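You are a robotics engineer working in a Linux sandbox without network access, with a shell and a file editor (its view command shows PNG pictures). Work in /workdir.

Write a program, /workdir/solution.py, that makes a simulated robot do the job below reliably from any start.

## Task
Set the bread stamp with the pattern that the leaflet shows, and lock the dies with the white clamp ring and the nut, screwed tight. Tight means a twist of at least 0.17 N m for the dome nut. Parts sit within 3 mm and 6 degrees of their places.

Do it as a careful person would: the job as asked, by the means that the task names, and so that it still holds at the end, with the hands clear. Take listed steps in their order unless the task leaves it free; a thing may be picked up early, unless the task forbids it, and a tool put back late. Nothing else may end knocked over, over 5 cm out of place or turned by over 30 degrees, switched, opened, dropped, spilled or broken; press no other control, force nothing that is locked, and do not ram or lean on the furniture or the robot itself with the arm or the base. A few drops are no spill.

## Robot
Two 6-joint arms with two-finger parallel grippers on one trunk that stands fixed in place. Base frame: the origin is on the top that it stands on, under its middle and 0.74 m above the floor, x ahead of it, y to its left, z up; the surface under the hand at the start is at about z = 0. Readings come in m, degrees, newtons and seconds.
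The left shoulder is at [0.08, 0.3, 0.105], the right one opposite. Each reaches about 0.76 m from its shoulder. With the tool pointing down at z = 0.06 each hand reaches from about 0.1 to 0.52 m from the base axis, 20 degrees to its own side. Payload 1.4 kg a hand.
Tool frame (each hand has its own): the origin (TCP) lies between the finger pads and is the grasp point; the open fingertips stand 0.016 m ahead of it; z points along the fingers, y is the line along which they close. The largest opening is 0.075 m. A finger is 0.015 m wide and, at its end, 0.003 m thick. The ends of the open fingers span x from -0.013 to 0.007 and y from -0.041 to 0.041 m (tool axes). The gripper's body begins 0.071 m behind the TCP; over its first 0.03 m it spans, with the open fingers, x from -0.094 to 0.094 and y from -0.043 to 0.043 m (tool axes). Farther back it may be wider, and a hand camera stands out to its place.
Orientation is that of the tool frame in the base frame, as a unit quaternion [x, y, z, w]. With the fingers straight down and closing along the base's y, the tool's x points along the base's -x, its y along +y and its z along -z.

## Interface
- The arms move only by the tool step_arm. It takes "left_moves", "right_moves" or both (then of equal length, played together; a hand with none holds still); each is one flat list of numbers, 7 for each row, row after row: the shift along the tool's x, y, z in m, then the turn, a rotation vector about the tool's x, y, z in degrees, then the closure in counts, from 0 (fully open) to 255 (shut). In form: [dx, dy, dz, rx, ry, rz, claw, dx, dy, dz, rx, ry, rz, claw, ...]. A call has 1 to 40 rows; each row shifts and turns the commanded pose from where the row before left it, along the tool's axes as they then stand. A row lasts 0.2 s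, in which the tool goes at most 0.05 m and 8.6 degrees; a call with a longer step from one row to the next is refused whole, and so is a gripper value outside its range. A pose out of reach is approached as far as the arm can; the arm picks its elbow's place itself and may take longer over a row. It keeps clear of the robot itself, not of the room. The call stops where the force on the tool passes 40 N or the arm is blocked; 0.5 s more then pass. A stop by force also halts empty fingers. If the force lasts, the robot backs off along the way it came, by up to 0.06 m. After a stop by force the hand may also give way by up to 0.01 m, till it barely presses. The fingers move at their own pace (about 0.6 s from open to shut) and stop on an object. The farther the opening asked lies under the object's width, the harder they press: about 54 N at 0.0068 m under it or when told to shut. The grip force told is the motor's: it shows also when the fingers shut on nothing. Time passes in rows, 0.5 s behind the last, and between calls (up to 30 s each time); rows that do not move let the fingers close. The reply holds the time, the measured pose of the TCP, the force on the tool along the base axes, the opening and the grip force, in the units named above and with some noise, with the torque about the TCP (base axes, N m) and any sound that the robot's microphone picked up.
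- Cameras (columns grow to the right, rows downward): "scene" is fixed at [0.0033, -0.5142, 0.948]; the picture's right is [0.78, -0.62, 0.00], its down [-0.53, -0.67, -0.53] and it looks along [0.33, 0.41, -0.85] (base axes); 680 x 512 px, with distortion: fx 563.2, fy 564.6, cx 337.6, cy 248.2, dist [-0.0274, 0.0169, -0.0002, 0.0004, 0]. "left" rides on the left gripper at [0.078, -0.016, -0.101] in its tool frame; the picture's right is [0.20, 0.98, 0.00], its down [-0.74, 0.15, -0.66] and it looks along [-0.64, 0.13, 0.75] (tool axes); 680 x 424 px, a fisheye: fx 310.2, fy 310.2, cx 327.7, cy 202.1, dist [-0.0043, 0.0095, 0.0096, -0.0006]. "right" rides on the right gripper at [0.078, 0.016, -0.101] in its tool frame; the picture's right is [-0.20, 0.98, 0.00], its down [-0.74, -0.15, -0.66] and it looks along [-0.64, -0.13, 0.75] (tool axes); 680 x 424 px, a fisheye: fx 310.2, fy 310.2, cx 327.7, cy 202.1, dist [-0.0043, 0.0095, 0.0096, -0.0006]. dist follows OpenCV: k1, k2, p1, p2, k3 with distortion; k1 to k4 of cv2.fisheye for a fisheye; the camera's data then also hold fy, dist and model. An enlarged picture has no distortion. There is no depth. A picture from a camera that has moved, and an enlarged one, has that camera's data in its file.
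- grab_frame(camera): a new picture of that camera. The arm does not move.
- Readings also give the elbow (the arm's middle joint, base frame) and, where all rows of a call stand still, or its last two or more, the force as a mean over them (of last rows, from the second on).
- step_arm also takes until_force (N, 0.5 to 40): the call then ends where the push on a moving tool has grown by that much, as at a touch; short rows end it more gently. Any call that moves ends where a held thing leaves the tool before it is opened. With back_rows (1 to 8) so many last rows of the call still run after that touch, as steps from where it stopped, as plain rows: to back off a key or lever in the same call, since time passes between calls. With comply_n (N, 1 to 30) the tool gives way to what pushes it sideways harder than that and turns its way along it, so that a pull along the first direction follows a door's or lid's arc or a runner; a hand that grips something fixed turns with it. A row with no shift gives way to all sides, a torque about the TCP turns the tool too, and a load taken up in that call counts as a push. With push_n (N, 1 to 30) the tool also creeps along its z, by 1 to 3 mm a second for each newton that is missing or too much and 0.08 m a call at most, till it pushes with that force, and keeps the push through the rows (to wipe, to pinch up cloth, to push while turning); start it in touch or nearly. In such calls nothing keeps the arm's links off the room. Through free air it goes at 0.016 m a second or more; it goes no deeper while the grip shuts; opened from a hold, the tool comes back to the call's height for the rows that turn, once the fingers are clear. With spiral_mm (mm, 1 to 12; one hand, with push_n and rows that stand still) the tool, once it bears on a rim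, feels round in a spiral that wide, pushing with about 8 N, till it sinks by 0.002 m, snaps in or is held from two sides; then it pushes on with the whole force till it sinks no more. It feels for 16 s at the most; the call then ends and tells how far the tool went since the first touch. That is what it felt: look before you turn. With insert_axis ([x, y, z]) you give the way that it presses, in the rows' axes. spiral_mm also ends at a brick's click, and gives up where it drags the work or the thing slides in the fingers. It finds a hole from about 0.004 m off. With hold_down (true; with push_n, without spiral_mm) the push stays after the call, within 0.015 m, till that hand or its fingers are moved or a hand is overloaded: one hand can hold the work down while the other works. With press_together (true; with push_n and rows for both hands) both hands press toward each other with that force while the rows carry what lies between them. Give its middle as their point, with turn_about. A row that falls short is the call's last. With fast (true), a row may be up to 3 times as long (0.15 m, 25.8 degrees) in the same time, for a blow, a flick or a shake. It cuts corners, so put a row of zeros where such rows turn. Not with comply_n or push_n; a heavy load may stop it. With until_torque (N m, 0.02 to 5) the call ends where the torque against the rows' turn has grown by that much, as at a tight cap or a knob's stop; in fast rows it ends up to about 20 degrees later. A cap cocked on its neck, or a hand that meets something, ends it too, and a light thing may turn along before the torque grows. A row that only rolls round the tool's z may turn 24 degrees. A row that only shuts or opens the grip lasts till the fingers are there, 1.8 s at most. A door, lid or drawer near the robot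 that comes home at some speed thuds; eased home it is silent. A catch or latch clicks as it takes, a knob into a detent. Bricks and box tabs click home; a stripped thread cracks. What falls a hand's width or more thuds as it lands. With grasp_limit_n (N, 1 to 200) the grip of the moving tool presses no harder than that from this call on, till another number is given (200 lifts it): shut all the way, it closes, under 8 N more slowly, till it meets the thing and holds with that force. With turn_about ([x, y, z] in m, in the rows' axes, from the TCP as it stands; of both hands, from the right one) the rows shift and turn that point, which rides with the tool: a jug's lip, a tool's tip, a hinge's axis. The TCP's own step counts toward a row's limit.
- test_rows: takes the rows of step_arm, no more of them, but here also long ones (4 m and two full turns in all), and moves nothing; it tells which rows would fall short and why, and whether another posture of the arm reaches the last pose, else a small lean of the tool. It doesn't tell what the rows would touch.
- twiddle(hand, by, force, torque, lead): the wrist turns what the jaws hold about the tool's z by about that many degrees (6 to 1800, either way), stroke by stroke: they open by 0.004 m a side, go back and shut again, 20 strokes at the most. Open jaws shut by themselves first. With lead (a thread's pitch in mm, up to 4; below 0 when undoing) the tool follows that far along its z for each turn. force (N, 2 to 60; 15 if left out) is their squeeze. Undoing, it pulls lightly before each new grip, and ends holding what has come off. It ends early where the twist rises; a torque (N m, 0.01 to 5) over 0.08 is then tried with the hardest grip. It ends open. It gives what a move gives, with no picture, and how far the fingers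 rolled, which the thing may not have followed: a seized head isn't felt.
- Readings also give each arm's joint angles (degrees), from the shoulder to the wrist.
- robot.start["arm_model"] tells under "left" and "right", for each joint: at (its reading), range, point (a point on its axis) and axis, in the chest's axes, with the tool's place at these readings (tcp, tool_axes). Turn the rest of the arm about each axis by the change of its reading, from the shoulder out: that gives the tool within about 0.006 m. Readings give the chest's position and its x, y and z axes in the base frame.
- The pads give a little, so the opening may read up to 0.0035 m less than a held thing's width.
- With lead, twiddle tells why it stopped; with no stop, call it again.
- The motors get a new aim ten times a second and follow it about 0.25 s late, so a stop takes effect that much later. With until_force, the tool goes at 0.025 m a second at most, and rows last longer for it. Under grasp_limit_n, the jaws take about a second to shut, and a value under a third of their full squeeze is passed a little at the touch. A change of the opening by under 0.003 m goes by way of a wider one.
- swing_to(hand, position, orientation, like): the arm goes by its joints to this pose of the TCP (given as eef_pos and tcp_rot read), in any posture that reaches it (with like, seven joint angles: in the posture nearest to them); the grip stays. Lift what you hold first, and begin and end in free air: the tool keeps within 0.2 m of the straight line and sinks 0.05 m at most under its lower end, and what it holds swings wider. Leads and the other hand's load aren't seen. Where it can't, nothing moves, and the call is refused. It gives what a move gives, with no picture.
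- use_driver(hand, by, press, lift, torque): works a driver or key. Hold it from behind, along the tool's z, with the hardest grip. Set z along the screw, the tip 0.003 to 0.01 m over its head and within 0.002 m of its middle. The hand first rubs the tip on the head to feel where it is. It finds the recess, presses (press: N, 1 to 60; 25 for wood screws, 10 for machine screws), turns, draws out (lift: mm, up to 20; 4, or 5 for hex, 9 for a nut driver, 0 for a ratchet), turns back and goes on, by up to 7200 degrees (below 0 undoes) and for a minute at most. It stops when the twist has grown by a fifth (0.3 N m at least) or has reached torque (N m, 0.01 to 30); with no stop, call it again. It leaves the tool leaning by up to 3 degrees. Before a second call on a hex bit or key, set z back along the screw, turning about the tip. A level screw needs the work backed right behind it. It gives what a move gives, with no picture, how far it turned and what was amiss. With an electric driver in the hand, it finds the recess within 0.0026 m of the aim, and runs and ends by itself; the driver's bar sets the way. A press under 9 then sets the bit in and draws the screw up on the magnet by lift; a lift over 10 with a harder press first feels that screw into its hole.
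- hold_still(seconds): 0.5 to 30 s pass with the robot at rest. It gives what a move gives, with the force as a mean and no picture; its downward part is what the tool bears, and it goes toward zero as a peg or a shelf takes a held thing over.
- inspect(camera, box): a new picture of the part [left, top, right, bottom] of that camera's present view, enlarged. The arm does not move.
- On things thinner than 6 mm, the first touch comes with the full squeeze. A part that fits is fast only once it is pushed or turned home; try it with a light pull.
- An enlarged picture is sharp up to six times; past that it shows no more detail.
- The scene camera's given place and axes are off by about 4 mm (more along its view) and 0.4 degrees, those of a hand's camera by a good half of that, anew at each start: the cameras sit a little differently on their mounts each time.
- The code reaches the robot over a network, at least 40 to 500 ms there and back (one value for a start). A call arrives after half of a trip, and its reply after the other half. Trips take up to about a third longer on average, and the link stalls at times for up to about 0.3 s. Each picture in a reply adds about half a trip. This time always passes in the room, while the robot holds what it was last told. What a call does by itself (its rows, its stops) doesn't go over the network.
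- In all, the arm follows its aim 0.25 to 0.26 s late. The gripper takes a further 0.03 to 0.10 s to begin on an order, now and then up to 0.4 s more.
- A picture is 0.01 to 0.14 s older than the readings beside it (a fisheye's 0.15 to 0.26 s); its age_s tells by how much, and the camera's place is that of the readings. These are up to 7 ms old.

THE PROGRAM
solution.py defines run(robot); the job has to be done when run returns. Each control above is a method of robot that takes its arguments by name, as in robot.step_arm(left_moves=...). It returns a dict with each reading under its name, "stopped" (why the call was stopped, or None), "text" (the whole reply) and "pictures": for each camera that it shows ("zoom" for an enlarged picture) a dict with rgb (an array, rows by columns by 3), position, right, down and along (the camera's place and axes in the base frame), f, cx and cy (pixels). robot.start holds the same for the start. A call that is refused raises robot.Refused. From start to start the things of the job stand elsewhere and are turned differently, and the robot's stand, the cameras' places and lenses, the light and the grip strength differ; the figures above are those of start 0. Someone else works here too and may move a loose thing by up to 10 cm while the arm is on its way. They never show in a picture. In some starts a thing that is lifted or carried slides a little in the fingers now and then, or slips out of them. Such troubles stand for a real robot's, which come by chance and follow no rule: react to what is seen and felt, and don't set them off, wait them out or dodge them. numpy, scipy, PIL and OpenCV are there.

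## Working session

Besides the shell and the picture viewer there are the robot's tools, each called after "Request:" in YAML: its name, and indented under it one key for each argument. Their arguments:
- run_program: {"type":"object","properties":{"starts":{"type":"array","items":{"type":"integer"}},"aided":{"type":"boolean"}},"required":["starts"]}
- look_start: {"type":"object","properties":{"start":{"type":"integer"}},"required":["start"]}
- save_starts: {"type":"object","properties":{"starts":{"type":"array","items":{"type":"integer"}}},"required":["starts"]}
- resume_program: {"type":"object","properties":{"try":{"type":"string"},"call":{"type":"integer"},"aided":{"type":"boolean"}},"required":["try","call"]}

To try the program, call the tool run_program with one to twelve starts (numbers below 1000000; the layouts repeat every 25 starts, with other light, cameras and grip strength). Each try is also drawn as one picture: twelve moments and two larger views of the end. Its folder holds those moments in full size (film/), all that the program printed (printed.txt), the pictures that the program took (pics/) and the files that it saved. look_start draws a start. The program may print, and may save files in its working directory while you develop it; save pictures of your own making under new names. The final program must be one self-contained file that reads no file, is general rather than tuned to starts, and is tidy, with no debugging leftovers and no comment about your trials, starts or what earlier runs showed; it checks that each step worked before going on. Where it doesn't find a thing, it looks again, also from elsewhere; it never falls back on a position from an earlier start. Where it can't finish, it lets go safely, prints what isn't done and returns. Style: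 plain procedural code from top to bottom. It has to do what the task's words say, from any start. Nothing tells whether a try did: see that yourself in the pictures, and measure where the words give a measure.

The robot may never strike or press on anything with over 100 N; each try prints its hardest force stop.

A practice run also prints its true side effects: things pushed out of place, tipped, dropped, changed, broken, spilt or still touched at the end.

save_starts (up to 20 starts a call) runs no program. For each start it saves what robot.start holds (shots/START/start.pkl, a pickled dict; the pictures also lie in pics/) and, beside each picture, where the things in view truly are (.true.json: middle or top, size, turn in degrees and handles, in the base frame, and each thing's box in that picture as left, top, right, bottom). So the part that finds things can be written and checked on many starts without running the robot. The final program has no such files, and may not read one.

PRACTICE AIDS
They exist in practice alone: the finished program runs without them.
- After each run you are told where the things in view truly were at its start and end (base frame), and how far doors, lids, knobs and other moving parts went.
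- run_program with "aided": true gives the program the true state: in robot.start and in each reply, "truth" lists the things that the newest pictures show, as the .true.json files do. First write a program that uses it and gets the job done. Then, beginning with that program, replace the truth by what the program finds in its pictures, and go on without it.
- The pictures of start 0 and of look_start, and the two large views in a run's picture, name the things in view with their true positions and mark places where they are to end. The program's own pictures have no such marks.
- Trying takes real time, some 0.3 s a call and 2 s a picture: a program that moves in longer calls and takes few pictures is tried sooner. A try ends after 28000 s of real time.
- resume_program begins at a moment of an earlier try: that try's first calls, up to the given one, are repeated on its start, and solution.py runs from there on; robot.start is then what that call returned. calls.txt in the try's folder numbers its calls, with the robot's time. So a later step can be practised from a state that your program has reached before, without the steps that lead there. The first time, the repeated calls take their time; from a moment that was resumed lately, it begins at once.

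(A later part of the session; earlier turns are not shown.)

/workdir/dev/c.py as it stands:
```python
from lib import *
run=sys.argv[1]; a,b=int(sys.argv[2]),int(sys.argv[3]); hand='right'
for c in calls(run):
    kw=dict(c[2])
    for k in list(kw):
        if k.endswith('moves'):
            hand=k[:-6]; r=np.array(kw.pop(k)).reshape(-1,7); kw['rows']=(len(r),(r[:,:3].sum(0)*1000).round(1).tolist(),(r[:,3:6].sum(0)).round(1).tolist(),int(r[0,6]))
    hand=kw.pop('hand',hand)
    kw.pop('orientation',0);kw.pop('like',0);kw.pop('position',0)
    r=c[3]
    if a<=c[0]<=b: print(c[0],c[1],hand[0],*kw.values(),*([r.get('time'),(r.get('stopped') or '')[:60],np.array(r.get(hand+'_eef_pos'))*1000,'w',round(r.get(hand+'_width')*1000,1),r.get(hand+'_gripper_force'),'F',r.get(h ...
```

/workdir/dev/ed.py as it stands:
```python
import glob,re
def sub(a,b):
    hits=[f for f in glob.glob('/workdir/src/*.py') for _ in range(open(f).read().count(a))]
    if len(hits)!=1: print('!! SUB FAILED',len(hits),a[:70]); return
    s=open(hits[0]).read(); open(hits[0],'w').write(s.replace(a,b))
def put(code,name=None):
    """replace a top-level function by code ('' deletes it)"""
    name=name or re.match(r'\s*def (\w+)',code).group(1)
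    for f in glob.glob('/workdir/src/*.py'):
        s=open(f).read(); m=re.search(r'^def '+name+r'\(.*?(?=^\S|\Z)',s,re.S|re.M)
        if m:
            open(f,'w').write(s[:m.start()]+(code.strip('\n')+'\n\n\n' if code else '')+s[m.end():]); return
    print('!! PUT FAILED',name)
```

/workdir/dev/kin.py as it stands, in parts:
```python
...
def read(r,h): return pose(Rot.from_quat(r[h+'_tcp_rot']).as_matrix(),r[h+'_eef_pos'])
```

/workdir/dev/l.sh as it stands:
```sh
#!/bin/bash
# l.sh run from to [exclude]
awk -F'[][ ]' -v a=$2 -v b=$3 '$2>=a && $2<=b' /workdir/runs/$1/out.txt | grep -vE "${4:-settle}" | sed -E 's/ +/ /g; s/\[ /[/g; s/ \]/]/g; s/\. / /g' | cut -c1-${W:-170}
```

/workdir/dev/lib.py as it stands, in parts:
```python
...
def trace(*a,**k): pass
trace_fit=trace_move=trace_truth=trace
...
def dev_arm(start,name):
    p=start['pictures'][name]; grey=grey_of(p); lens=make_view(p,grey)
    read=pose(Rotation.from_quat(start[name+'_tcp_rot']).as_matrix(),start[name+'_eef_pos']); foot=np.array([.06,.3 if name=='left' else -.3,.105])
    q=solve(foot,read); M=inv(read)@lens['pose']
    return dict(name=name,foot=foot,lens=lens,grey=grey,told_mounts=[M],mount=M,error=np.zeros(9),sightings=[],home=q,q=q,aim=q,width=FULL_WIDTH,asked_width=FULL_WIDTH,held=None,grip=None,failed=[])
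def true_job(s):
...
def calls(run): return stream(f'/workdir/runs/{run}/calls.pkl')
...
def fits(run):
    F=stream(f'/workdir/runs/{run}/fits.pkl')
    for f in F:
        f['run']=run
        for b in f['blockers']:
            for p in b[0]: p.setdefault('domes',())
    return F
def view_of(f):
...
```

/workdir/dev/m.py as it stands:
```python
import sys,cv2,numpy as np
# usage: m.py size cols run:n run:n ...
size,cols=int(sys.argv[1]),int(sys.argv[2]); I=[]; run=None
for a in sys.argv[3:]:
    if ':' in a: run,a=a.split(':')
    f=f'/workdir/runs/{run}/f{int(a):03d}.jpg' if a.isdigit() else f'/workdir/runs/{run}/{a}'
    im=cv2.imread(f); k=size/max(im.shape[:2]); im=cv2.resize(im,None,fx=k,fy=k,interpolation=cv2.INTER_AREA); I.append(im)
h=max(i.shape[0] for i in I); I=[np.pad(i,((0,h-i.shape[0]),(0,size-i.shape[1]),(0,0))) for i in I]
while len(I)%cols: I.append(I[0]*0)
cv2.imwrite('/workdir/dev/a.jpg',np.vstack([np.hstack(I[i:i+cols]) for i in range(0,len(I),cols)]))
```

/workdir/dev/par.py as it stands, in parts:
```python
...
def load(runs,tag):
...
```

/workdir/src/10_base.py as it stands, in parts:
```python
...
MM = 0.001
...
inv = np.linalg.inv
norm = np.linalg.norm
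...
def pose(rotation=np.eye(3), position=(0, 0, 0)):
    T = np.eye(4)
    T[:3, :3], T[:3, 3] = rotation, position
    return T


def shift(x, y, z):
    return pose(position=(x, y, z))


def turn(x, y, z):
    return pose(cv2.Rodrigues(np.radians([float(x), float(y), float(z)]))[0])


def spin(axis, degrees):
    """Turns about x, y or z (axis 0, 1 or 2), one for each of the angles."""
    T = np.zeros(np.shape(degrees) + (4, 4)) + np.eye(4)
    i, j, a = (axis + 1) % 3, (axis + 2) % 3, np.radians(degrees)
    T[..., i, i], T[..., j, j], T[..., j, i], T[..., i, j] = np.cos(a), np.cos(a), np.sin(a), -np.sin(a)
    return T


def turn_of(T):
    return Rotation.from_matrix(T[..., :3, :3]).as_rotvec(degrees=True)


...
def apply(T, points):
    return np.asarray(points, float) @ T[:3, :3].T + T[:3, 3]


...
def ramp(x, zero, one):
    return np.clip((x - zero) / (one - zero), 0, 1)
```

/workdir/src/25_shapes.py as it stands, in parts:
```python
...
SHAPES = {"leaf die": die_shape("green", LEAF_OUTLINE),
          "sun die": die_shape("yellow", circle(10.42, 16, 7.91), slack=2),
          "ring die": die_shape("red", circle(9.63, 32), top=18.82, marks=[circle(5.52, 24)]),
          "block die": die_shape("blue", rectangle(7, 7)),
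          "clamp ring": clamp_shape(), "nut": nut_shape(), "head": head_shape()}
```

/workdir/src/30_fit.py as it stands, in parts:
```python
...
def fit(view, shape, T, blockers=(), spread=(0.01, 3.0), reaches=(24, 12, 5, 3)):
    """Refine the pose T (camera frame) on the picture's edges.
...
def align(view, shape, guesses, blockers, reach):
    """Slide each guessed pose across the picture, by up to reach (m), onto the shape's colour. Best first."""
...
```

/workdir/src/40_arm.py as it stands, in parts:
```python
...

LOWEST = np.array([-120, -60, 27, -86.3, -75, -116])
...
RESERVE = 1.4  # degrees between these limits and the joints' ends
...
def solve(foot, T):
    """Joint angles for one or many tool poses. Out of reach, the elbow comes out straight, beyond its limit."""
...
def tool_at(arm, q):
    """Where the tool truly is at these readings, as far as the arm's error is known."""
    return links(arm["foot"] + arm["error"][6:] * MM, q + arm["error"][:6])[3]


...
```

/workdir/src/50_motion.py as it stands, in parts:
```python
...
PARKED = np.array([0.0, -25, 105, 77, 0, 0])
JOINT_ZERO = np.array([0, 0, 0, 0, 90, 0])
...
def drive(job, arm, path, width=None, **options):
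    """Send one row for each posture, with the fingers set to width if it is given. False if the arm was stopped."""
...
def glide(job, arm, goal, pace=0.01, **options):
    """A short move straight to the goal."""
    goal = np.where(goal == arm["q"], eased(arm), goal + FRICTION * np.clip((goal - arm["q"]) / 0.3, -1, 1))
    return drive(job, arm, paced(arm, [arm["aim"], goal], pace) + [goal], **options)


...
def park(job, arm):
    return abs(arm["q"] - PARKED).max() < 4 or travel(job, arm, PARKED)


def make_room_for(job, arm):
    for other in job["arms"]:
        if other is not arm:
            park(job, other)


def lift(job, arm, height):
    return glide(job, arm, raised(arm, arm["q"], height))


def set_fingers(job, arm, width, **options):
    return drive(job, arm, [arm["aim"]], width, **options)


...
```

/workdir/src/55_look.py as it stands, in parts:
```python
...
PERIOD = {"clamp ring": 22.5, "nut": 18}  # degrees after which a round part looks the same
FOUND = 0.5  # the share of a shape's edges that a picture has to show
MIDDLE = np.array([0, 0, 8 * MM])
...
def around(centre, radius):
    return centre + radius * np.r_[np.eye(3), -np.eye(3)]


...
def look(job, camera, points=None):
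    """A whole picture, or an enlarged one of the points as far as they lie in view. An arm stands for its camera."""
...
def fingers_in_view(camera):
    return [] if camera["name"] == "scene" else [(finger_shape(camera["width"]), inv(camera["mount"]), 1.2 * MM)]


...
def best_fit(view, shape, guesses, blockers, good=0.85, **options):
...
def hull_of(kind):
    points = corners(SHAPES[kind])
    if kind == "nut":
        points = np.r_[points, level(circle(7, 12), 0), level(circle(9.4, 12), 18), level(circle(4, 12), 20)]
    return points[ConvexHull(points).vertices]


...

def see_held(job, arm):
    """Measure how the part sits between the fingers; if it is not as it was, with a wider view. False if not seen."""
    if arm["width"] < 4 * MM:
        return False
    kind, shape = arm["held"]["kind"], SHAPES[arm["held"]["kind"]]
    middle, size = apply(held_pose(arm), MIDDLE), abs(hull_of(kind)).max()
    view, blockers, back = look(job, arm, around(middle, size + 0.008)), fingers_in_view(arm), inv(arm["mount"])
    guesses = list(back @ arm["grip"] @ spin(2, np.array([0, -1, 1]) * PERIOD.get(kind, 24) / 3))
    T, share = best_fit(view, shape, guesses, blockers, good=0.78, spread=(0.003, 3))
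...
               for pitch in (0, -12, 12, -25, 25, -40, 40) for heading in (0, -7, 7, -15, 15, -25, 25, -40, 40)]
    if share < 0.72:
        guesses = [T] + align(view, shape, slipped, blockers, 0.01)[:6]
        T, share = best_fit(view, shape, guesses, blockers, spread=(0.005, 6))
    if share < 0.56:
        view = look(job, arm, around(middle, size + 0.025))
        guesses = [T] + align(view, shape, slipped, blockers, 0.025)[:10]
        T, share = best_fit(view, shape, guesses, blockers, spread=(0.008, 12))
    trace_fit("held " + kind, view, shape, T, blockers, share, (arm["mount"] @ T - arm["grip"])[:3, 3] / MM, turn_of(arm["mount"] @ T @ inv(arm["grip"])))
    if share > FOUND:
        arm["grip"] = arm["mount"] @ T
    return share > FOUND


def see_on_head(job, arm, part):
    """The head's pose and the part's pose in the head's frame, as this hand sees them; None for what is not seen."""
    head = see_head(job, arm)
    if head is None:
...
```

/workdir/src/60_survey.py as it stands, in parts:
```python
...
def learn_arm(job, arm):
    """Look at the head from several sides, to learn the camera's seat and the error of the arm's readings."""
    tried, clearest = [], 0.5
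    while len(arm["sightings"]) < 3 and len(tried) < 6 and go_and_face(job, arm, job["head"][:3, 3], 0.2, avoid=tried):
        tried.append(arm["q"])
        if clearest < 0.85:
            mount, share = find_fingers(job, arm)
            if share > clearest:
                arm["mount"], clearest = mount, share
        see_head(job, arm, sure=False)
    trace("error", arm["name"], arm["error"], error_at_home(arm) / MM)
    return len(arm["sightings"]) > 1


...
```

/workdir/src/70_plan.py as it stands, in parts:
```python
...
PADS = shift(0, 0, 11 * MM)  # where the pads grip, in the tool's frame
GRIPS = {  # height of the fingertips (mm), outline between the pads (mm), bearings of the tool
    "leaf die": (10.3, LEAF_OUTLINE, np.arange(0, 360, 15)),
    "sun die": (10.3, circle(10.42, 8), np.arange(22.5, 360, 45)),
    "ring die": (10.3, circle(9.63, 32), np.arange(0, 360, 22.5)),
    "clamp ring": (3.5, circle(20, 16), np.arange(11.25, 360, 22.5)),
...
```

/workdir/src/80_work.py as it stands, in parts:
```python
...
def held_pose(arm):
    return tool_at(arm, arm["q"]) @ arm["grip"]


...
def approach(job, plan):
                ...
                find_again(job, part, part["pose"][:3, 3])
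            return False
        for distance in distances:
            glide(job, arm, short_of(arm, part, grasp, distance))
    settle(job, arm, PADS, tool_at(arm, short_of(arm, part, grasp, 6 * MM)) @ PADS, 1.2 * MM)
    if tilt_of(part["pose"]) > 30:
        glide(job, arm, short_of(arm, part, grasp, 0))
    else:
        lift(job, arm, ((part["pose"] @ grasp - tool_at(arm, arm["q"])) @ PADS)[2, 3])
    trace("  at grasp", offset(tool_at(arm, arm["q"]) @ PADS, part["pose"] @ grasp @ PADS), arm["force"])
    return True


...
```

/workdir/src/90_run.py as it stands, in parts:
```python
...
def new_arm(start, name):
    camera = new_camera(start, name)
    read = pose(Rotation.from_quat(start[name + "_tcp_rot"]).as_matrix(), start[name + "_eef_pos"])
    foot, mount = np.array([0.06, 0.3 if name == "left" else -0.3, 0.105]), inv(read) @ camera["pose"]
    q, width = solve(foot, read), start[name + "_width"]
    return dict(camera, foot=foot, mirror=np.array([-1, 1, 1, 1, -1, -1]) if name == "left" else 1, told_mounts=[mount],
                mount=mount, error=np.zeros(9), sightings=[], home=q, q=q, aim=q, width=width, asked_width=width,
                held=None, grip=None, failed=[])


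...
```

```bash
cd /workdir/dev; ./l.sh 019_start105 359 380 MOVE | cut -c1-130; python - <<'EOF'
from lib import *
foot=np.array([.06,-.3,.105]); S=None
for c in calls('019_start105'):
    if not 360<=c[0]<=381: continue
    kw,r=c[2],c[3]
    if c[1]=='swing_to': S=pose(Rotation.from_quat(kw['orientation']).as_matrix(),kw['position'])
    elif 'right_moves' in kw and S is not None:
        for row in np.array(kw['right_moves']).reshape(-1,7): S=S@shift(*row[:3])@turn(*row[3:6])
    else: continue
    print(c[0],c[1],len(kw.get('right_moves',[]))//7,'aim',solve(foot,S),'q',np.delete(r['right_joint angles'],2)-JOINT_ZERO,'dp',(r['right_eef_pos']-S[:3,3])*1000,'w',r['right_width'],r['right_wrist_force'],[l[:250] for l in r['text'].split('\n') if not l.startswith(('left','right','chest','time'))])
EOF
```

```text
[359 481s] fit#128 set nut 0.8 [0.3 -0.1 -0.1 8.7] 0.11
[359 481s] STROKE right 17 15.0
[363 488s] fit#129 head 0.88 [0.4 1.1 -0.2 -0.3] 0.41
[364 488s] fit#130 set nut 0.78 [-0.2 0.4 -0.3 0.3] 0.25
[366 491s] fit#131 head 0.91 [-0.1 0.2 -0.2 -0.3] 0.47
[367 491s] fit#132 set nut 0.72 [-0.1 -0 0.5 8.9] 0.3
[371 501s] stroke 120.0 24.87 0 0.0 [-2.8 -2.5 -2.1] [4 -7 2.]
[375 507s] fit#133 head 0.87 [0.5 0.7 -0.1 0.9] 0.39
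[376 507s] fit#134 set nut 0.72 [-0.1 0.1 -0.3 0.2] 0.29
[379 518s] stroke 240.0 24.57 0 0.0 [-0.5 -0.7 1.8] [7 -2 2.]
362 swing_to 0 aim [ 31.5  43.1  37.4  84.6 -11.7 -53.7] q [ 31.6  42.8  37.5  83.7 -11.2 -54.2] dp [3.6 1.1 2.6] w 0.0345 [-5.2, -2.9, -3.2] []
365 step_arm 5 aim [ 31.3  47.7  36.4  85.5 -12.5 -52.9] q [ 31.5  47.4  36.9  83.4 -12.  -53.3] dp [7.  3.5 1.5] w 0.0345 [-6.6, -4.1, -3.4] []
368 step_arm 2 aim [ 31.3  47.9  36.   85.9 -12.3 -53.7] q [ 31.4  47.8  35.9  83.4 -12.4 -53.3] dp [8.2 6.9 2.1] w 0.0347 [-9.1, -4.6, -3.6] []
369 step_arm 1 aim [ 31.3  47.9  36.   85.9 -12.3 -53.7] q [ 31.7  48.1  35.7  83.1 -15.7 -52.6] dp [ 3.1 17.9  1.2] w 0.0074 [2.8, 3.1, 2.2] ['stopped in row 1 (right hand): the held thing left the tool; the commanded pose is now the measured one']
370 swing_to 0 aim [ 31.7  48.1  35.7  83.1 -15.7 -52.6] q [ 31.7  48.6  34.4  82.7 -15.8 -52.5] dp [3.9 3.2 2.6] w 0.0 [-4.8, -1.7, -1.5] []
371 step_arm 17 aim [32.1 47.7 36.  85.9 13.9 65.6] q [32.  47.3 36.2 82.3 13.9 64.3] dp [12.3  6.7  4.3] w 0.0 [-2.8, -2.5, -2.1] []
372 step_arm 1 aim [32.1 47.7 36.  85.9 13.9 65.6] q [32.2 47.3 36.  79.6 13.1 66.7] dp [21.1 18.3  7.4] w 0.0336 [4.4, 4.5, 4.5] []
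373 step_arm 16 aim [ 31.3  47.6  36.1  85.5 -12.1 -53.4] q [ 31.4  46.8  37.1  83.3 -11.4 -51.7] dp [4.5 2.1 2.2] w 0.034 [-6.7, -2.7, -3.4] []
374 swing_to 0 aim [ 31.3  47.6  36.1  85.4 -12.1 -53.4] q [ 31.4  46.9  37.1  83.4 -11.5 -53. ] dp [5.1 2.3 2.3] w 0.034 [-5.7, -3.3, -2.4] []
377 step_arm 2 aim [ 31.3  48.2  35.6  86.2 -12.7 -55.1] q [ 31.5  48.   35.7  83.3 -13.  -54.3] dp [8.4 7.7 1.9] w 0.0345 [-10.0, -4.3, -3.7] []
378 step_arm 1 aim [ 31.3  48.2  35.6  86.2 -12.7 -55.1] q [ 31.6  47.7  36.4  82.8 -15.4 -54.8] dp [ 4.6 15.4  1.5] w 0.0 [6.5, 6.5, 4.7] []
379 step_arm 17 aim [32.1 48.  35.6 85.9 13.8 64.4] q [32.1 47.3 36.2 82.4 13.3 63.7] dp [9.9 7.5 3.8] w 0.0 [-0.5, -0.7, 1.8] []
380 step_arm 1 aim [32.1 48.  35.6 85.9 13.8 64.4] q [32.3 47.3 36.4 79.2 12.2 65.4] dp [18.5 19.5  6.1] w 0.0336 [3.0, 3.2, 0.8] []
381 step_arm 16 aim [ 31.4  47.9  35.7  85.7 -12.3 -54.6] q [ 31.5  47.3  36.4  83.3 -11.7 -52.7] dp [6.1 3.8 2.5] w 0.0343 [-8.4, -4.5, -2.8] []
```

```bash
cd /workdir/dev; python - <<'EOF'
from lib import *
import re
for d in sorted(glob.glob('/workdir/runs/019*')+glob.glob('/workdir/runs/016*')):
    run=os.path.basename(d); E={m[0]:m[1] for m in re.findall(r'error (\w+) \[(.*?)\]',open(d+'/out.txt').read())}
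    for hand,foot,mir in (('right',[.06,-.3,.105],1),('left',[.06,.3,.105],np.array([-1,1,1,1,-1,-1]))):
        S=None; D=[]
        for c in calls(run):
            kw,r=c[2],c[3]
            if c[1]=='swing_to' and kw['hand']==hand: S=pose(Rotation.from_quat(kw['orientation']).as_matrix(),kw['position'])
            elif hand+'_moves' in kw and S is not None:
                for row in np.array(kw[hand+'_moves']).reshape(-1,7): S=S@shift(*row[:3])@turn(*row[3:6])
            else: continue
            if not r['stopped']: D.append((solve(np.array(foot),S)[3],r[hand+'_joint angles'][4]))
        D=np.array(D)
        if not len(D) or hand not in E: continue
        h=D[D[:,0]>85.5]
        print(run,hand,'e4',E[hand].split()[3],'n',len(h),'max',D[:,1].max(),'lag',np.percentile(h[:,0]-h[:,1],[10,50,90]) if len(h) else '', 'q',np.percentile(h[:,1],[10,50,90]) if len(h) else '')
st=pickle.load(open('/workdir/shots/0/start.pkl','rb')); print([j['range'] for j in st['arm_model']['right']['joints']] if 'joints' in st['arm_model']['right'] else st['arm_model']['right'])
EOF
```

```text
016_start102 right e4 -0.9 n 0 max 85.3 lag  q 
016_start102 left e4 -0.4 n 0 max 77.3 lag  q 
016_start104 right e4 -5.3 n 0 max 84.2 lag  q 
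016_start104 left e4 -0.5 n 0 max 81.5 lag  q 
016_start105 right e4 2.1 n 5 max 83.8 lag [2.2 2.4 2.4] q [83.4 83.5 83.8]
016_start105 left e4 -2. n 0 max 81.8 lag  q 
016_start107 right e4 4.2 n 0 max 82.9 lag  q 
016_start107 left e4 1. n 0 max 84.2 lag  q 
016_start108 right e4 -0.5 n 0 max 82.8 lag  q 
016_start108 left e4 -3.7 n 0 max 82.9 lag  q 
016_start116 right e4 -2.9 n 0 max 84.0 lag  q 
016_start116 left e4 -1.5 n 7 max 86.3 lag [-0.3  0.2  0.4] q [85.6 85.8 86.2]
019_start102 right e4 -0.8 n 5 max 85.3 lag [0.3 0.4 0.5] q [85.1 85.2 85.3]
019_start102 left e4 -0.3 n 0 max 77.5 lag  q 
019_start104 right e4 -5.3 n 8 max 86.4 lag [0.1 0.1 0.3] q [85.5 85.7 86.1]
019_start104 left e4 -0.5 n 0 max 81.5 lag  q 
019_start105 right e4 2.3 n 13 max 83.9 lag [1.9 2.5 5.8] q [80.1 83.3 83.7]
019_start105 left e4 -2.2 n 0 max 82.0 lag  q 
019_start108 right e4 -0.6 n 16 max 86.0 lag [0.  0.3 0.8] q [85.2 85.3 85.8]
019_start108 left e4 -3.7 n 0 max 83.2 lag  q 
019_start110 right e4 1.2 n 0 max 83.5 lag  q 
019_start110 left e4 1.9 n 0 max 85.4 lag  q 
019_start201 right e4 -1.3 n 0 max 84.9 lag  q 
019_start201 left e4 -0.8 n 0 max 83.8 lag  q 
019_start203 right e4 0.7 n 0 max 84.7 lag  q 
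019_start203 left e4 3.6 n 0 max 77.5 lag  q 
019_start206 right e4 1.5 n 0 max 84.0 lag  q 
019_start206 left e4 2.3 n 0 max 77.6 lag  q 
019_start209 right e4 2.1 n 24 max 85.4 lag [1.2 1.6 2. ] q [84.6 84.7 84.8]
019_start209 left e4 0.5 n 0 max 77.5 lag  q 
019_start213 right e4 2.3 n 0 max 80.9 lag  q 
019_start213 left e4 -1.9 n 0 max 83.4 lag  q 
019_start219 right e4 0.3 n 0 max 84.9 lag  q 
019_start219 left e4 -2.9 n 7 max 86.3 lag [-0.4 -0.   0.3] q [85.9 86.1 86.3]
019_start221 right e4 0.7 n 0 max 85.2 lag  q 
019_start221 left e4 0.1 n 0 max 83.4 lag  q 
{'at': [0.25, 24.89, 0.0, 72.77, 81.9, 89.46, 0.65], 'range': [[-148.0, 173.0], [-88.0, 118.0], [0.0, 0.0], [2.0, 175.0], [-88.0, 88.0], [2.0, 178.0], [-118.0, 118.0]], 'point': [[0.06, -0.3, -0.0409], [0.08, -0.2999, 0.0], [0.08, -0.2999, 0.0], [0.1911, -0.2994, 0.2395], [0.4419, -0.2983, 0.2664], [0.482, -0.2982, 0.1927], [0.4428, -0.298, 0.1571]], 'axis': [[0.0, 0.0, 1.0], [-0.0043, 1.0, 0.0], [0.0, 0.0, 0.0], [-0.0043, 1.0, 0.0], [-0.0043, 1.0, 0.0], [-1.0, -0.0043, -0.0078], [0.0078, 0.0094, -0.9999]], 'slides': [False, False, False, False, False, False, False], 'tcp': [0.3998, -0.2965, 0.0257], 'tool_axes': [[-0.9999, 0.0071, -0.0077], [0.007, 0.9999, 0.0094], [0.0078, 0.0094, -0.9999]]}
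```

```bash
cd /workdir/dev; python c.py 019_start105 361 378 | grep -v inspect | cut -c1-190; python - <<'EOF'
from lib import *
for run in ('016_start105','019_start105','019_start209'):
    foot=np.array([.06,-.3,.105]); S=None; hand='right'; print(run)
    for c in calls(run):
        kw,r=c[2],c[3]
        if c[1]=='swing_to' and kw['hand']==hand: S=pose(Rotation.from_quat(kw['orientation']).as_matrix(),kw['position'])
        elif hand+'_moves' in kw and S is not None:
            for row in np.array(kw[hand+'_moves']).reshape(-1,7): S=S@shift(*row[:3])@turn(*row[3:6])
        else: continue
        if solve(foot,S)[3]>85 and not(run[-9:]=='_start105' and 360<c[0]<382 and run[:3]=='019') and c[0]<440: print(c[0],solve(foot,S),np.delete(r['right_joint angles'],2)-JOINT_ZERO,r['right_wrist_force'],r['right_moment'])
EOF
grep error ../runs/019_start105/out.txt ../runs/019_start209/out.txt; python m.py 450 3 019_start105:131 132 134
```

```text
361 step_arm r (9, [-2.5, 6.3, 11.2], [2.6, -15.9, 63.5], 139) 486.6  [464.9 -56.2 157.7] w 34.5 0.1 F [-5.3, -2.1, -3.0] [0.0, -0.11, 0.03]
362 swing_to r 487.5  [464.4 -54.4 157.5] w 34.5 0.1 F [-5.2, -2.9, -3.2] [0.02, -0.12, 0.02]
365 step_arm r (5, [8.0, 1.7, 31.6], [-4.0, 2.0, 1.9], 139) 491.1  [468.3 -50.2 123.9] w 34.5 0.0 F [-6.6, -4.1, -3.4] [0.1, -0.17, 0.02]
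368 step_arm r (2, [0.8, -0.7, -1.1], [0.0, 0.2, -0.8], 139) 493.9  [470.1 -47.9 125.3] w 34.7 1.6 F [-9.1, -4.6, -3.6] [0.25, -0.45, 0.0]
369 step_arm r 20 (1, [0.0, 0.0, 0.0], [0.0, 0.0, 0.0], 255) 496.3 stopped in row 1 (right hand): the held thing left the tool; [465.  -36.9 124.4] w 7.4 0.1 F [2.8, 3.1, 2.2] [-0.08, -0.01,
370 swing_to r 497.2  [468.9 -33.7 127. ] w 0.0 0.0 F [-4.8, -1.7, -1.5] [0.05, -0.14, -0.02]
371 step_arm r 0.13 (17, [9.2, 5.9, -4.1], [31.5, 1.6, 115.9], 255) 501.4  [478.3 -40.3 129.4] w 0.0 0.1 F [-2.8, -2.5, -2.1] [0.04, -0.07, 0.02]
372 step_arm r (1, [0.0, 0.0, 0.0], [0.0, 0.0, 0.0], 139) 502.5  [487.1 -28.7 132.5] w 33.6 0.1 F [4.4, 4.5, 4.5] [0.02, 0.04, 0.03]
373 step_arm r (16, [6.2, -6.8, -2.0], [-30.7, 2.6, -116.0], 139) 506.4  [467.6 -52.1 127.2] w 34.0 0.1 F [-6.7, -2.7, -3.4] [0.04, -0.13, -0.03]
374 swing_to r 507.3  [468.2 -51.9 127.3] w 34.0 0.0 F [-5.7, -3.3, -2.4] [0.07, -0.09, -0.03]
377 step_arm r (2, [0.2, 1.1, 2.4], [-1.0, -0.0, -1.5], 139) 510.3  [470.5 -45.9 124.5] w 34.5 2.7 F [-10.0, -4.3, -3.7] [0.24, -0.31, 0.0]
378 step_arm r 20 (1, [0.0, 0.0, 0.0], [0.0, 0.0, 0.0], 255) 513.0  [466.7 -38.2 124.1] w 0.0 38.2 F [6.5, 6.5, 4.7] [0.03, 0.08, 0.02]
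016_start105
019_start105
382 [ 31.4  47.9  35.7  85.7 -12.3 -54.6] [ 31.5  47.4  36.2  83.4 -12.  -53.5] [-9.1, -4.8, -3.4] [0.21, -0.37, -0.02]
396 [32.2 47.3 36.7 85.5 14.  65.9] [32.1 46.9 37.6 83.9 14.3 64.5] [5.3, 1.4, 3.4] [0.05, -0.15, 0.06]
397 [32.2 47.3 36.7 85.5 14.  65.9] [32.1 47.2 36.6 83.8 14.4 65.5] [-6.6, -5.9, -3.2] [0.09, -0.2, 0.03]
402 [ 31.3  47.5  37.   85.1 -12.5 -54. ] [ 31.5  47.1  37.2  83.4 -11.9 -53.6] [-3.3, -1.9, -1.0] [0.08, -0.12, -0.02]
403 [ 31.3  47.5  37.   85.1 -12.5 -54. ] [ 31.4  47.2  37.5  83.2 -13.6 -53.5] [3.7, 3.6, 3.6] [0.06, -0.11, -0.04]
404 [32.1 47.7 36.2 85.7 13.9 65.6] [31.9 47.7 36.2 83.7 14.7 62.2] [-14.3, -11.8, -7.6] [0.5, -0.84, 0.07]
405 [32.1 47.7 36.2 85.7 13.9 65.6] [32.  47.5 36.9 83.8 14.4 65.3] [4.8, 2.7, 1.6] [0.03, -0.11, 0.02]
412 [32.  47.6 36.5 85.5 13.9 65.5] [32.  47.9 36.1 83.9 14.3 60.8] [-18.4, -13.7, -7.6] [0.89, -1.44, 0.04]
413 [32.  47.6 36.5 85.5 13.9 65.5] [32.  47.3 37.  83.7 14.2 65.1] [-4.1, -3.3, -2.1] [0.05, -0.12, 0.05]
420 [32.1 47.6 36.3 85.5 14.  65.3] [31.9 48.2 35.4 83.7 14.9 60.6] [-18.3, -15.0, -7.3] [0.81, -1.26, 0.1]
421 [32.1 47.6 36.3 85.5 14.  65.3] [32.  47.8 36.4 83.7 14.3 64.9] [6.0, 3.2, 1.9] [0.04, -0.16, 0.04]
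428 [32.  47.4 36.7 85.4 13.9 65.5] [32.  47.3 36.9 83.7 14.  61.8] [-16.9, -13.6, -0.4] [0.47, -0.82, 0.0]
429 [32.  47.4 36.7 85.4 13.9 65.5] [31.9 47.5 36.4 83.7 14.  65. ] [-1.6, -1.6, -1.2] [0.12, -0.12, 0.03]
436 [32.1 47.2 37.3 85.1 14.  65.6] [32.  46.8 38.3 83.9 13.4 63.4] [3.3, 3.4, 4.7] [-0.06, 0.02, 0.05]
437 [32.1 47.2 37.3 85.1 14.  65.6] [32.  46.7 38.4 83.9 13.5 65.1] [-2.3, -1.7, -2.0] [0.03, -0.02, -0.01]
019_start209
102 [ 45.   44.2  46.5  85.3   9.1 -87.3] [ 45.   42.9  48.1  84.5   9.4 -86.6] [0.1, -0.7, 1.2] [0.0, -0.03, -0.01]
108 [ 45.1  44.4  46.4  85.3  10.2 -86.6] [ 45.2  43.9  46.9  84.8  10.  -86.6] [1.3, -0.2, 0.5] [0.02, 0.03, 0.0]
110 [ 45.1  44.5  46.4  85.5   9.6 -86.6] [ 45.2  44.1  47.8  84.7  10.  -86.6] [4.9, 5.0, 1.3] [0.02, -0.02, 0.03]
116 [ 45.3  44.4  46.4  85.3  10.4 -86.6] [ 45.2  44.   46.9  84.6  10.  -86.6] [1.1, 1.1, 0.2] [0.03, -0.01, -0.02]
117 [ 45.2  44.2  46.4  85.4   9.6 -86.6] [ 45.3  44.   46.8  84.7   9.9 -86.6] [-2.7, -3.8, -2.8] [-0.02, -0.04, 0.01]
377 [ 25.3  40.6  50.5  85.2  -4.2 111.9] [ 25.3  40.1  50.8  84.7  -3.7 111.9] [0.8, -1.0, 1.2] [-0.02, -0.05, -0.02]
419 [ 31.9  44.8  34.3  86.3 -11.1 -57.9] [ 31.8  44.4  34.5  84.8 -10.6 -58.7] [-5.4, -3.2, -4.1] [0.03, -0.13, 0.02]
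420 [ 31.9  44.8  34.3  86.3 -11.1 -57.9] [ 31.9  44.5  35.2  84.9 -10.8 -58.3] [4.9, 1.9, 2.3] [-0.03, -0.08, 0.02]
423 [ 31.6  47.9  35.9  85.6 -12.2 -59.1] [ 31.7  47.4  36.4  84.7 -11.8 -58.4] [-2.0, -0.3, 0.0] [0.0, -0.05, -0.07]
426 [ 31.6  48.5  35.   86.2 -11.7 -59.1] [ 31.7  47.6  36.   84.7 -11.7 -58.6] [-0.3, 0.0, 1.6] [0.05, -0.04, -0.04]
427 [ 31.6  48.5  35.   86.2 -11.7 -59.1] [ 31.8  48.   36.2  84.1 -12.8 -58.8] [6.1, 4.3, 4.6] [-0.01, 0.04, -0.04]
430 [ 31.6  48.2  35.   85.8 -11.7 -58.6] [ 31.8  48.   35.   84.6 -11.  -56.6] [-7.2, -3.8, -2.0] [0.04, -0.09, -0.07]
431 [ 31.6  48.2  35.   85.8 -11.7 -58.6] [ 31.7  48.1  35.3  84.6 -11.2 -58. ] [3.0, 2.2, 2.1] [0.0, -0.06, -0.07]
434 [ 31.6  47.2  36.2  85.5 -12.2 -59.8] [ 31.8  47.   37.1  84.8 -11.6 -59.2] [2.8, 1.4, -0.4] [-0.05, -0.02, -0.09]
435 [ 31.6  47.2  36.2  85.5 -12.2 -59.8] [ 31.6  46.8  37.   84.8 -11.9 -59.5] [-7.1, -3.9, -5.7] [-0.01, -0.1, -0.03]
438 [ 31.6  47.6  36.1  85.  -11.8 -59.3] [ 31.6  47.5  36.3  84.3 -11.4 -57.7] [1.8, 1.5, 1.6] [-0.03, -0.04, -0.03]
../runs/019_start105/out.txt:[20 25s] error left [ 0.1  0.1 -0.1 -2.2  0.3  0.1 -7.2  5.2  1.2] [ 2.7  4.8 -0.4]
../runs/019_start105/out.txt:[32 46s] error right [ 0.   0.5  0.2  2.3 -0.8 -3.8 13.1  1.4  2.4] [3.4 0.9 0.7]
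../runs/019_start209/out.txt:[20 26s] error left [ 0.1  0.2  0.   0.5  0.7 -0.8 -7.  -0.8 -0. ] [-8.9 -2.9 -1. ]
../runs/019_start209/out.txt:[32 46s] error right [-0.5  0.5  0.2  2.1 -1.7  0.6 -0.2 -6.5  1.5] [-9.3 -4.3 -0.1]
```

View /workdir/dev/a.jpg

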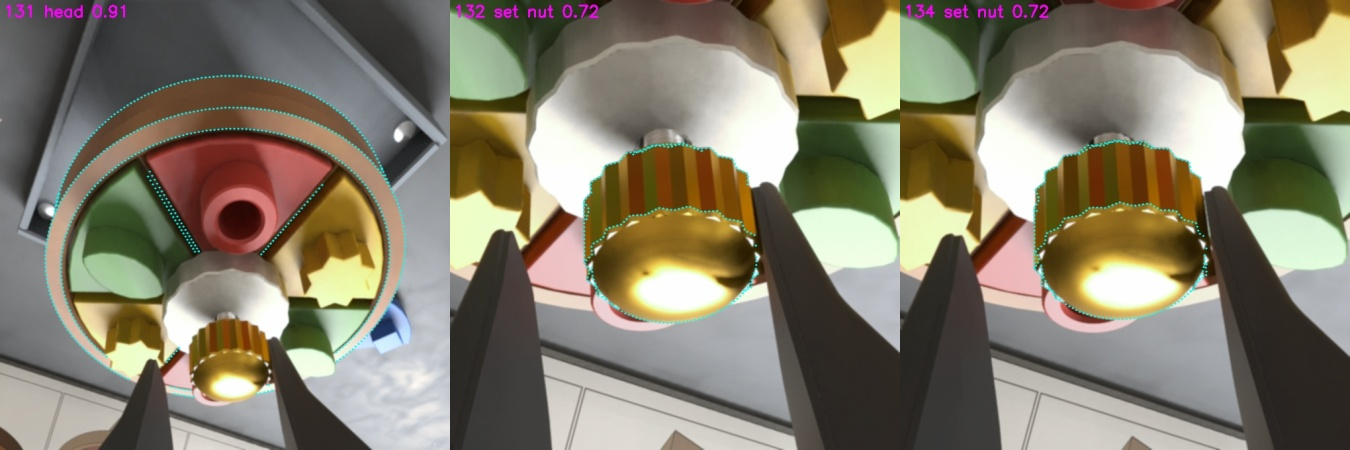

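```bash
cd /workdir/dev; ./l.sh 019_start219 110 124 | cut -c1-120; ./l.sh 019_start219 225 284 | cut -c1-120; echo; ./l.sh 019_start201 80 143 "fit#" | cut -c1-100; grep -n "HIGHEST\|joint_room" ../src/*.py | cut -c1-170
```

```text
[110 133s] fit#49 set leaf die 0.83 [-1.5 1.3 -1.4 0.1] 1.01
[110 133s] PLAN sun die 1 right 4.67 lean 20.0 [419.1 -392.7 0.] 0.0 
[114 145s] fit#50 sun die 0.86 [-2 -3 -1.2 0.2] 0.99 -1.58
[117 148s] fit#51 sun die 0.78 [-1 0.4 -0.1 0.3] 1.09 -1.56
[119 151s] at grasp [-0.2 -0.9 0.4 0.2] [-3.4 0.7 -0.2]
[120 153s] closed 18.3 19.0
[123 158s] LOST sun die [425.4 -398.2 0.]
[225 301s] fit#87 set ring die 0.88 [0.6 0 -1 -0.5] 1.12
[225 301s] PLAN ring die 5 left 2.48 lean 15.0 [368.2 312.7 0.] 0.0 
[231 311s] fit#88 ring die 0.92 [-1.3 3.2 -2.8 -0.2] 1.13 -3.3
[234 314s] fit#89 ring die 0.88 [-0.5 -1 0.9 -0.2] 1.52 -1.47
[236 317s] at grasp [0.1 -0.1 0.2 -0.] [-3.6 -0.2 -0.4]
[237 318s] closed 16.0 19.0
[240 320s] fit#90 held ring die 0.86 [-20 0.7 -6.6] [-6.2 -0.2 19.1]
[243 326s] landing [360 300 0.] 0.0 True
[244 326s] fit#91 held ring die 0.83 [0.1 0.1 -0.2] [-0.2 -0.1 -0.1]
[245 328s] released 0.43 0.44 [-1.5 0.6 5.5]
[248 331s] fit#92 ring die 0.91 [0.1 0.4 -1.3 -1.3] 1.52 -1.1
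[248 331s] PLAN ring die 5 left 2.64 lean 15.0 [358.3 299.8 -0.5] 1.5 
[252 336s] fit#93 ring die 0.9 [-0.4 0.5 0.2 -0.1] 1.7 -0.86
[255 339s] fit#94 ring die 0.87 [0.4 -0.9 0.4 -0.] 1.76 -0.47
[257 342s] at grasp [0 -0.3 -0.3 -0.1] [0.2 0.1 1.9]
[258 343s] closed 0.0 19.0
[261 348s] LOST ring die [369.4 299.3 0.]
[266 352s] fit#95 scan ring die 0.88 [409.4 288 -3.1] 117.8 1.22 -3.48 1.0 405 405
[266 352s] PLAN ring die 5 left 2.98 lean 15.0 [407.8 287.4 0.] 0.0 
[270 358s] fit#96 ring die 0.91 [-0.7 -1 -0.4 -0.4] 1.61 -0.86
[273 362s] fit#97 ring die 0.86 [0.6 -1.3 0.1 0.1] 1.64 -0.72
[275 365s] at grasp [0.9 -1.1 1.6 0.1] [0.3 0.6 1.6]
[276 366s] closed 36.5 19.0
[278 368s] fit#98 held ring die 0.9 [-0.3 -0.5 -0.3] [0 -0.1 0.5]
[281 374s] landing [180 0 0.] 0.0 True
[282 374s] fit#99 held ring die 0.85 [-0.2 0.1 0.] [0.2 0.2 0.4]
[283 377s] released 0.69 4.06 [0 2.5 7.9]

[80 94s] at grasp [-0.1 0.1 -0.2 -0.1] [-2.4 2.1 2.9]
[81 95s] closed 14.0 16.0
[83 97s] off [36 -164 60.3 122.] 3.61
[87 103s] off [-2 0.4 -32 -0.5] 5.71
[90 105s] off [1.2 -5.6 1.3 0.8] 23.56
[94 109s] off [2.3 1 -27.5 -1.] 23.97
[98 112s] off [0.2 3.5 -32.4 0.3] 4.5
[101 115s] off [1 -6 1.4 0.7] 23.23
[105 119s] off [1.2 1 -26.3 -1.2] 23.73
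[109 123s] off [-1.2 1.6 -31.8 0.3] 4.57
[112 125s] off [-0.7 -4.2 -0.2 0.6] 23.16
[116 129s] off [2.8 2.6 -26.1 -1.] 23.87
[120 133s] off [0.2 2.7 -31.8 0.2] 4.37
[123 136s] off [1.5 -5.1 1.8 0.8] 23.23
[127 139s] off [0.8 1 -27.1 -1.2] 23.63
[131 143s] off [-0.7 2.4 -32.3 0.5] 4.71
[134 145s] off [0.9 -1.3 -1.2 0.2] 0.43
[134 145s] settle [0.9 -1.3 -1.2 0.2]
[135 148s] settle [-0.1 -0.7 0.4 0.2]
[136 148s] settle [-0.9 -0.2 0.3 0.2]
[137 149s] settle [-0.7 0.1 0 0.2]
[139 151s] down [0.4 0.3 1.3] [0.2 0.3 -0.1] [-2.3 2 0.9] tool [-0.3 0.1 -1.3]
[143 154s] PLAN sun die 1 right 0.61 lean 0.0 [162.5 2.9 0.] 0.0 
../src/40_arm.py:4:HIGHEST = np.array([120, 115, 168, 86.3, 75, 116])
../src/40_arm.py:44:def joint_room(q):
../src/40_arm.py:45:    return np.minimum(q - LOWEST, HIGHEST - q).min(-1)
../src/40_arm.py:52:        leaning = tool_at(arm, q.clip(LOWEST, HIGHEST))
../src/40_arm.py:55:    return q.clip(LOWEST, HIGHEST)
../src/40_arm.py:182:    ways = [way for way in ways if joint_room(np.array(way)).min() >= min(0, joint_room(start), joint_room(goal))]
../src/50_motion.py:50:            set_aim(job, arm, arm["q"].clip(LOWEST - RESERVE / 2, HIGHEST + RESERVE / 2))
../src/50_motion.py:123:        if not drive(job, arm, [aim.clip(LOWEST - RESERVE, HIGHEST + RESERVE)]):
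../src/55_look.py:231:    best = [i for i in np.argsort(cost) if joint_room(q[i]) > 2][:400]
../src/70_plan.py:54:    cost += 1.5 * ramp(joint_room(q), 5, 0) ** 2 + 3 * ramp(q[:, 2], 62, 27) ** 2 + (q[:, 5] / 150) ** 2
../src/70_plan.py:66:    usable = joint_room(q) > -1e-3
```

```bash
cd /workdir/dev; ./l.sh 019_start201 83 102 | cut -c1-100; grep fingers ../runs/019_start219/out.txt; python m.py 340 4 019_start219:89 90 97 98 019_start201:38 39 41 43
```

```text
[83 97s] fit#36 held leaf die 0.8 [0.2 0.3 1.5] [0.4 -0.2 -4.9]
[83 97s] off [36 -164 60.3 122.] 3.61
[86 103s] fit#37 held leaf die 0.74 [0.2 -0 -0.3] [0.7 -0.1 -0.3]
[87 103s] fit#38 head 0.87 [-0.6 0.3 -0.8 -0.1] 0.97
[87 103s] off [-2 0.4 -32 -0.5] 5.71
[89 105s] fit#39 held leaf die 0.62 [-5 1.4 1.] [-7 -22.5 -0.]
[90 105s] fit#40 head 0.85 [-0.3 0.8 -1.2 -0.1] 0.86
[90 105s] off [1.2 -5.6 1.3 0.8] 23.56
[93 109s] fit#41 held leaf die 0.87 [5 -1.4 -0.8] [7.2 22.3 -0.2]
[94 109s] fit#42 head 0.82 [0.5 -0.4 0.2 -0.3] 0.77
[94 109s] off [2.3 1 -27.5 -1.] 23.97
[97 112s] fit#43 held leaf die 0.76 [0.1 0.1 -0.2] [-0.1 0.2 -0.4]
[98 112s] fit#44 head 0.86 [0.8 0.7 -0.8 0.1] 0.54
[98 112s] off [0.2 3.5 -32.4 0.3] 4.5
[100 115s] fit#45 held leaf die 0.6 [-4.9 1.3 0.7] [-6.6 -22.5 0.1]
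[101 115s] fit#46 head 0.84 [-0.5 0.7 -1 -0.1] 0.69
[101 115s] off [1 -6 1.4 0.7] 23.23
[11 12s]  fit#4 fingers 0.88 [-3.2 -0.2 -0.6]
[23 34s]  fit#8 fingers 0.9 [ 0.8  0.6 -3.5]
```

View /workdir/dev/a.jpg

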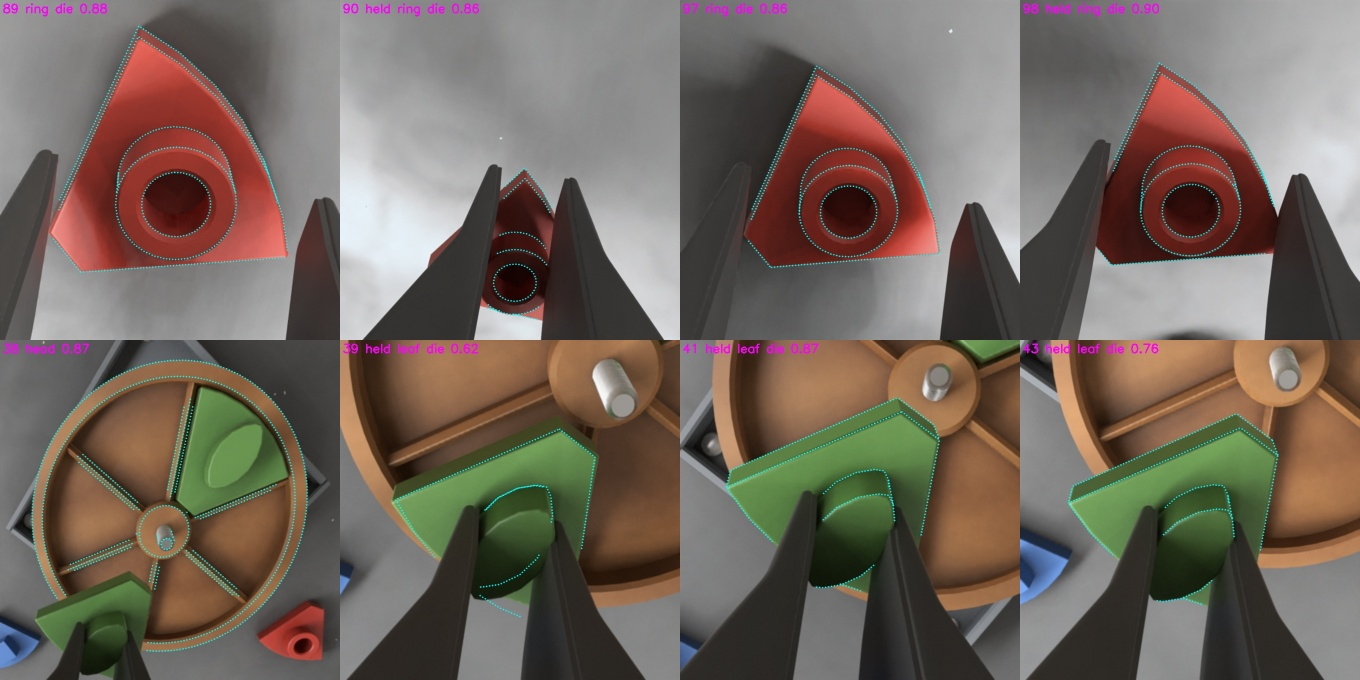

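```bash
cd /workdir/dev && cat > /tmp/e.py <<'EOF'
from ed import *
sub('-75, -116])','-75, -113])'); sub('75, 116])','75, 113])')
put('''
def joint_room(arm, q):
    return np.minimum(q - LOWEST, arm["highest"] - q).min(-1)
''')
sub('leaning = tool_at(arm, q.clip(LOWEST, HIGHEST))','leaning = tool_at(arm, q.clip(LOWEST, arm["highest"]))')
sub('return q.clip(LOWEST, HIGHEST)','return q.clip(LOWEST, arm["highest"])')
sub('''    ways = [way for way in ways if joint_room(np.array(way)).min() >= min(0, joint_room(start), joint_room(goal))]
''','''    least_room = min(0, joint_room(arm, start), joint_room(arm, goal))
    ways = [way for way in ways if joint_room(arm, np.array(way)).min() >= least_room]
''')
sub('HIGHEST + RESERVE / 2','arm["highest"] + RESERVE / 2')
sub('HIGHEST + RESERVE)','arm["highest"] + RESERVE)')
sub('joint_room(q[i]) > 2','joint_room(arm, q[i]) > 2')
sub('ramp(joint_room(q), 5, 0)','ramp(joint_room(arm, q), 5, 0)')
sub('usable = joint_room(q)','usable = joint_room(arm, q)')
sub('held=None, grip=None, failed=[])','highest=HIGHEST.copy(), held=None, grip=None, failed=[])')
sub('''def make_room_for(job, arm):''','''def find_wrist_stop(job, arm):
    """The reading at which the wrist's bend ends differs from arm to arm: bend it in small steps till it lags."""
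    for bend in (80, 82.5, 85, 87.3):
        aim = np.r_[PARKED[:3], bend, PARKED[4:]]
        if not drive(job, arm, [aim, aim]):
            break
        trace("wrist", arm["name"], bend, arm["q"][3], arm["moment"] * 100)
        if arm["q"][3] < bend - 1.1:
            arm["highest"][3] = arm["q"][3] - 0.8
            break
    glide(job, arm, PARKED)


def make_room_for(job, arm):''')
sub('''    tried, clearest = [], 0.5
''','''    if park(job, arm):
        find_wrist_stop(job, arm)
    tried, clearest = [], 0.5
''')
sub('''    else:
        lift(job, arm, ((part["pose"] @ grasp - tool_at(arm, arm["q"])) @ PADS)[2, 3])''','''    else:
        set_fingers(job, arm, plan["width"] + 8 * MM)
        lift(job, arm, ((part["pose"] @ grasp - tool_at(arm, arm["q"])) @ PADS)[2, 3])''')
for k in ('"leaf die": (10.3','"sun die": (10.3','"ring die": (10.3'): sub(k,k.replace('10.3','10.6'))
put('''
def see_held(job, arm):
    """Measure how the part sits between the fingers; if it is not as it was, with a wider view. False if not seen."""
    if arm["width"] < 4 * MM:
        return False
    kind, shape = arm["held"]["kind"], SHAPES[arm["held"]["kind"]]
    middle, size = apply(held_pose(arm), MIDDLE), abs(hull_of(kind)).max()
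    view, blockers, back = look(job, arm, around(middle, size + 0.008)), fingers_in_view(arm), inv(arm["mount"])
    guesses = list(back @ arm["grip"] @ spin(2, np.array([0, -1, 1]) * PERIOD.get(kind, 24) / 3))
    T, share = fit(view, shape, guesses[0], blockers, (0.002, 1.5), (8, 5, 3))
    slipped = [back @ PADS @ spin(1, pitch) @ inv(PADS) @ arm["grip"] @ spin(2, heading)
               for pitch in (0, -12, 12, -25, 25, -40, 40) for heading in (0, -7, 7, -15, 15, -25, 25, -40, 40)]
    for enough, reach, spread in ((0.78, 0, (0.003, 3)), (0.72, 0.01, (0.005, 6)), (0.56, 0.025, (0.008, 12))):
        if share > enough:
            break
        if reach > 0.01:
            view = look(job, arm, around(middle, size + reach))
        if reach:
            guesses = [T] + align(view, shape, slipped, blockers, reach)[:8]
        other, other_share = best_fit(view, shape, guesses, blockers, good=0.8, spread=spread)
        if other_share > share + 0.1 * ramp(norm(turn_of(other @ inv(T))), 5, 20):
            T, share = other, other_share
    trace_fit("held " + kind, view, shape, T, blockers, share, (arm["mount"] @ T - arm["grip"])[:3, 3] / MM, turn_of(arm["mount"] @ T @ inv(arm["grip"])))
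    if share > FOUND:
        arm["grip"] = arm["mount"] @ T
    return share > FOUND
''')
EOF
PYTHONPATH=. python /tmp/e.py; sed -i "s/held=None,grip=None,failed=\[\])/highest=HIGHEST.copy(),held=None,grip=None,failed=[])/" lib.py; python - <<'EOF'
from lib import *
# replay held fits with the tight-first strategy
import collections
for run in ['019_start201','019_start105','019_start104']:
    F=[f for f in fits(run) if f['tag'].startswith('held')]
    for a,b in zip(F,F[1:]):
        if a['tag']!=b['tag'] or b['n']-a['n']>3: continue
        v=view_of(b); T,s=fit(v,b['shape'],a['T'],b['blockers'],(.002,1.5),(8,5,3))
        d=norm((T-b['T'])[:3,3])*1000; r=norm(turn_of(T@inv(b['T'])))
        if d>.8 or r>2: print(run[-3:],b['n'],b['tag'],'%.2f -> %.2f  d %.1f r %.1f | moved %.1f %.1f'%(b['share'],s,d,r,norm((a['T']-b['T'])[:3,3])*1000,norm(turn_of(a['T']@inv(b['T'])))))
    print(run,len(F))
EOF
```

```text
201 39 held leaf die 0.62 -> 0.68  d 4.6 r 23.5 | moved 5.3 23.5
201 41 held leaf die 0.87 -> 0.55  d 5.1 r 23.1 | moved 5.2 23.4
201 45 held leaf die 0.60 -> 0.68  d 4.4 r 23.3 | moved 5.1 23.4
201 47 held leaf die 0.87 -> 0.57  d 5.1 r 23.0 | moved 5.1 23.3
201 51 held leaf die 0.61 -> 0.68  d 4.4 r 23.3 | moved 5.0 23.4
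201 53 held leaf die 0.86 -> 0.58  d 4.4 r 23.4 | moved 4.9 23.4
201 57 held leaf die 0.59 -> 0.63  d 5.1 r 23.3 | moved 5.1 23.4
201 59 held leaf die 0.87 -> 0.56  d 5.0 r 23.2 | moved 5.1 23.2
201 63 held leaf die 0.62 -> 0.66  d 1.1 r 0.6 | moved 1.1 0.6
201 91 held sun die 0.81 -> 0.73  d 0.6 r 2.8 | moved 0.9 3.0
201 108 held ring die 0.62 -> 0.59  d 1.4 r 2.1 | moved 2.4 2.2
201 111 held ring die 0.60 -> 0.59  d 0.8 r 2.3 | moved 0.8 2.5
201 137 held clamp ring 0.71 -> 0.70  d 0.0 r 22.5 | moved 0.1 22.6
019_start201 44
105 40 held leaf die 0.80 -> 0.77  d 0.4 r 3.1 | moved 0.3 2.7
019_start105 33
104 56 held sun die 0.68 -> 0.62  d 0.5 r 3.8 | moved 0.5 3.7
104 123 held nut 0.87 -> 0.12  d 2.9 r 2.0 | moved 2.8 2.0
019_start104 29
```

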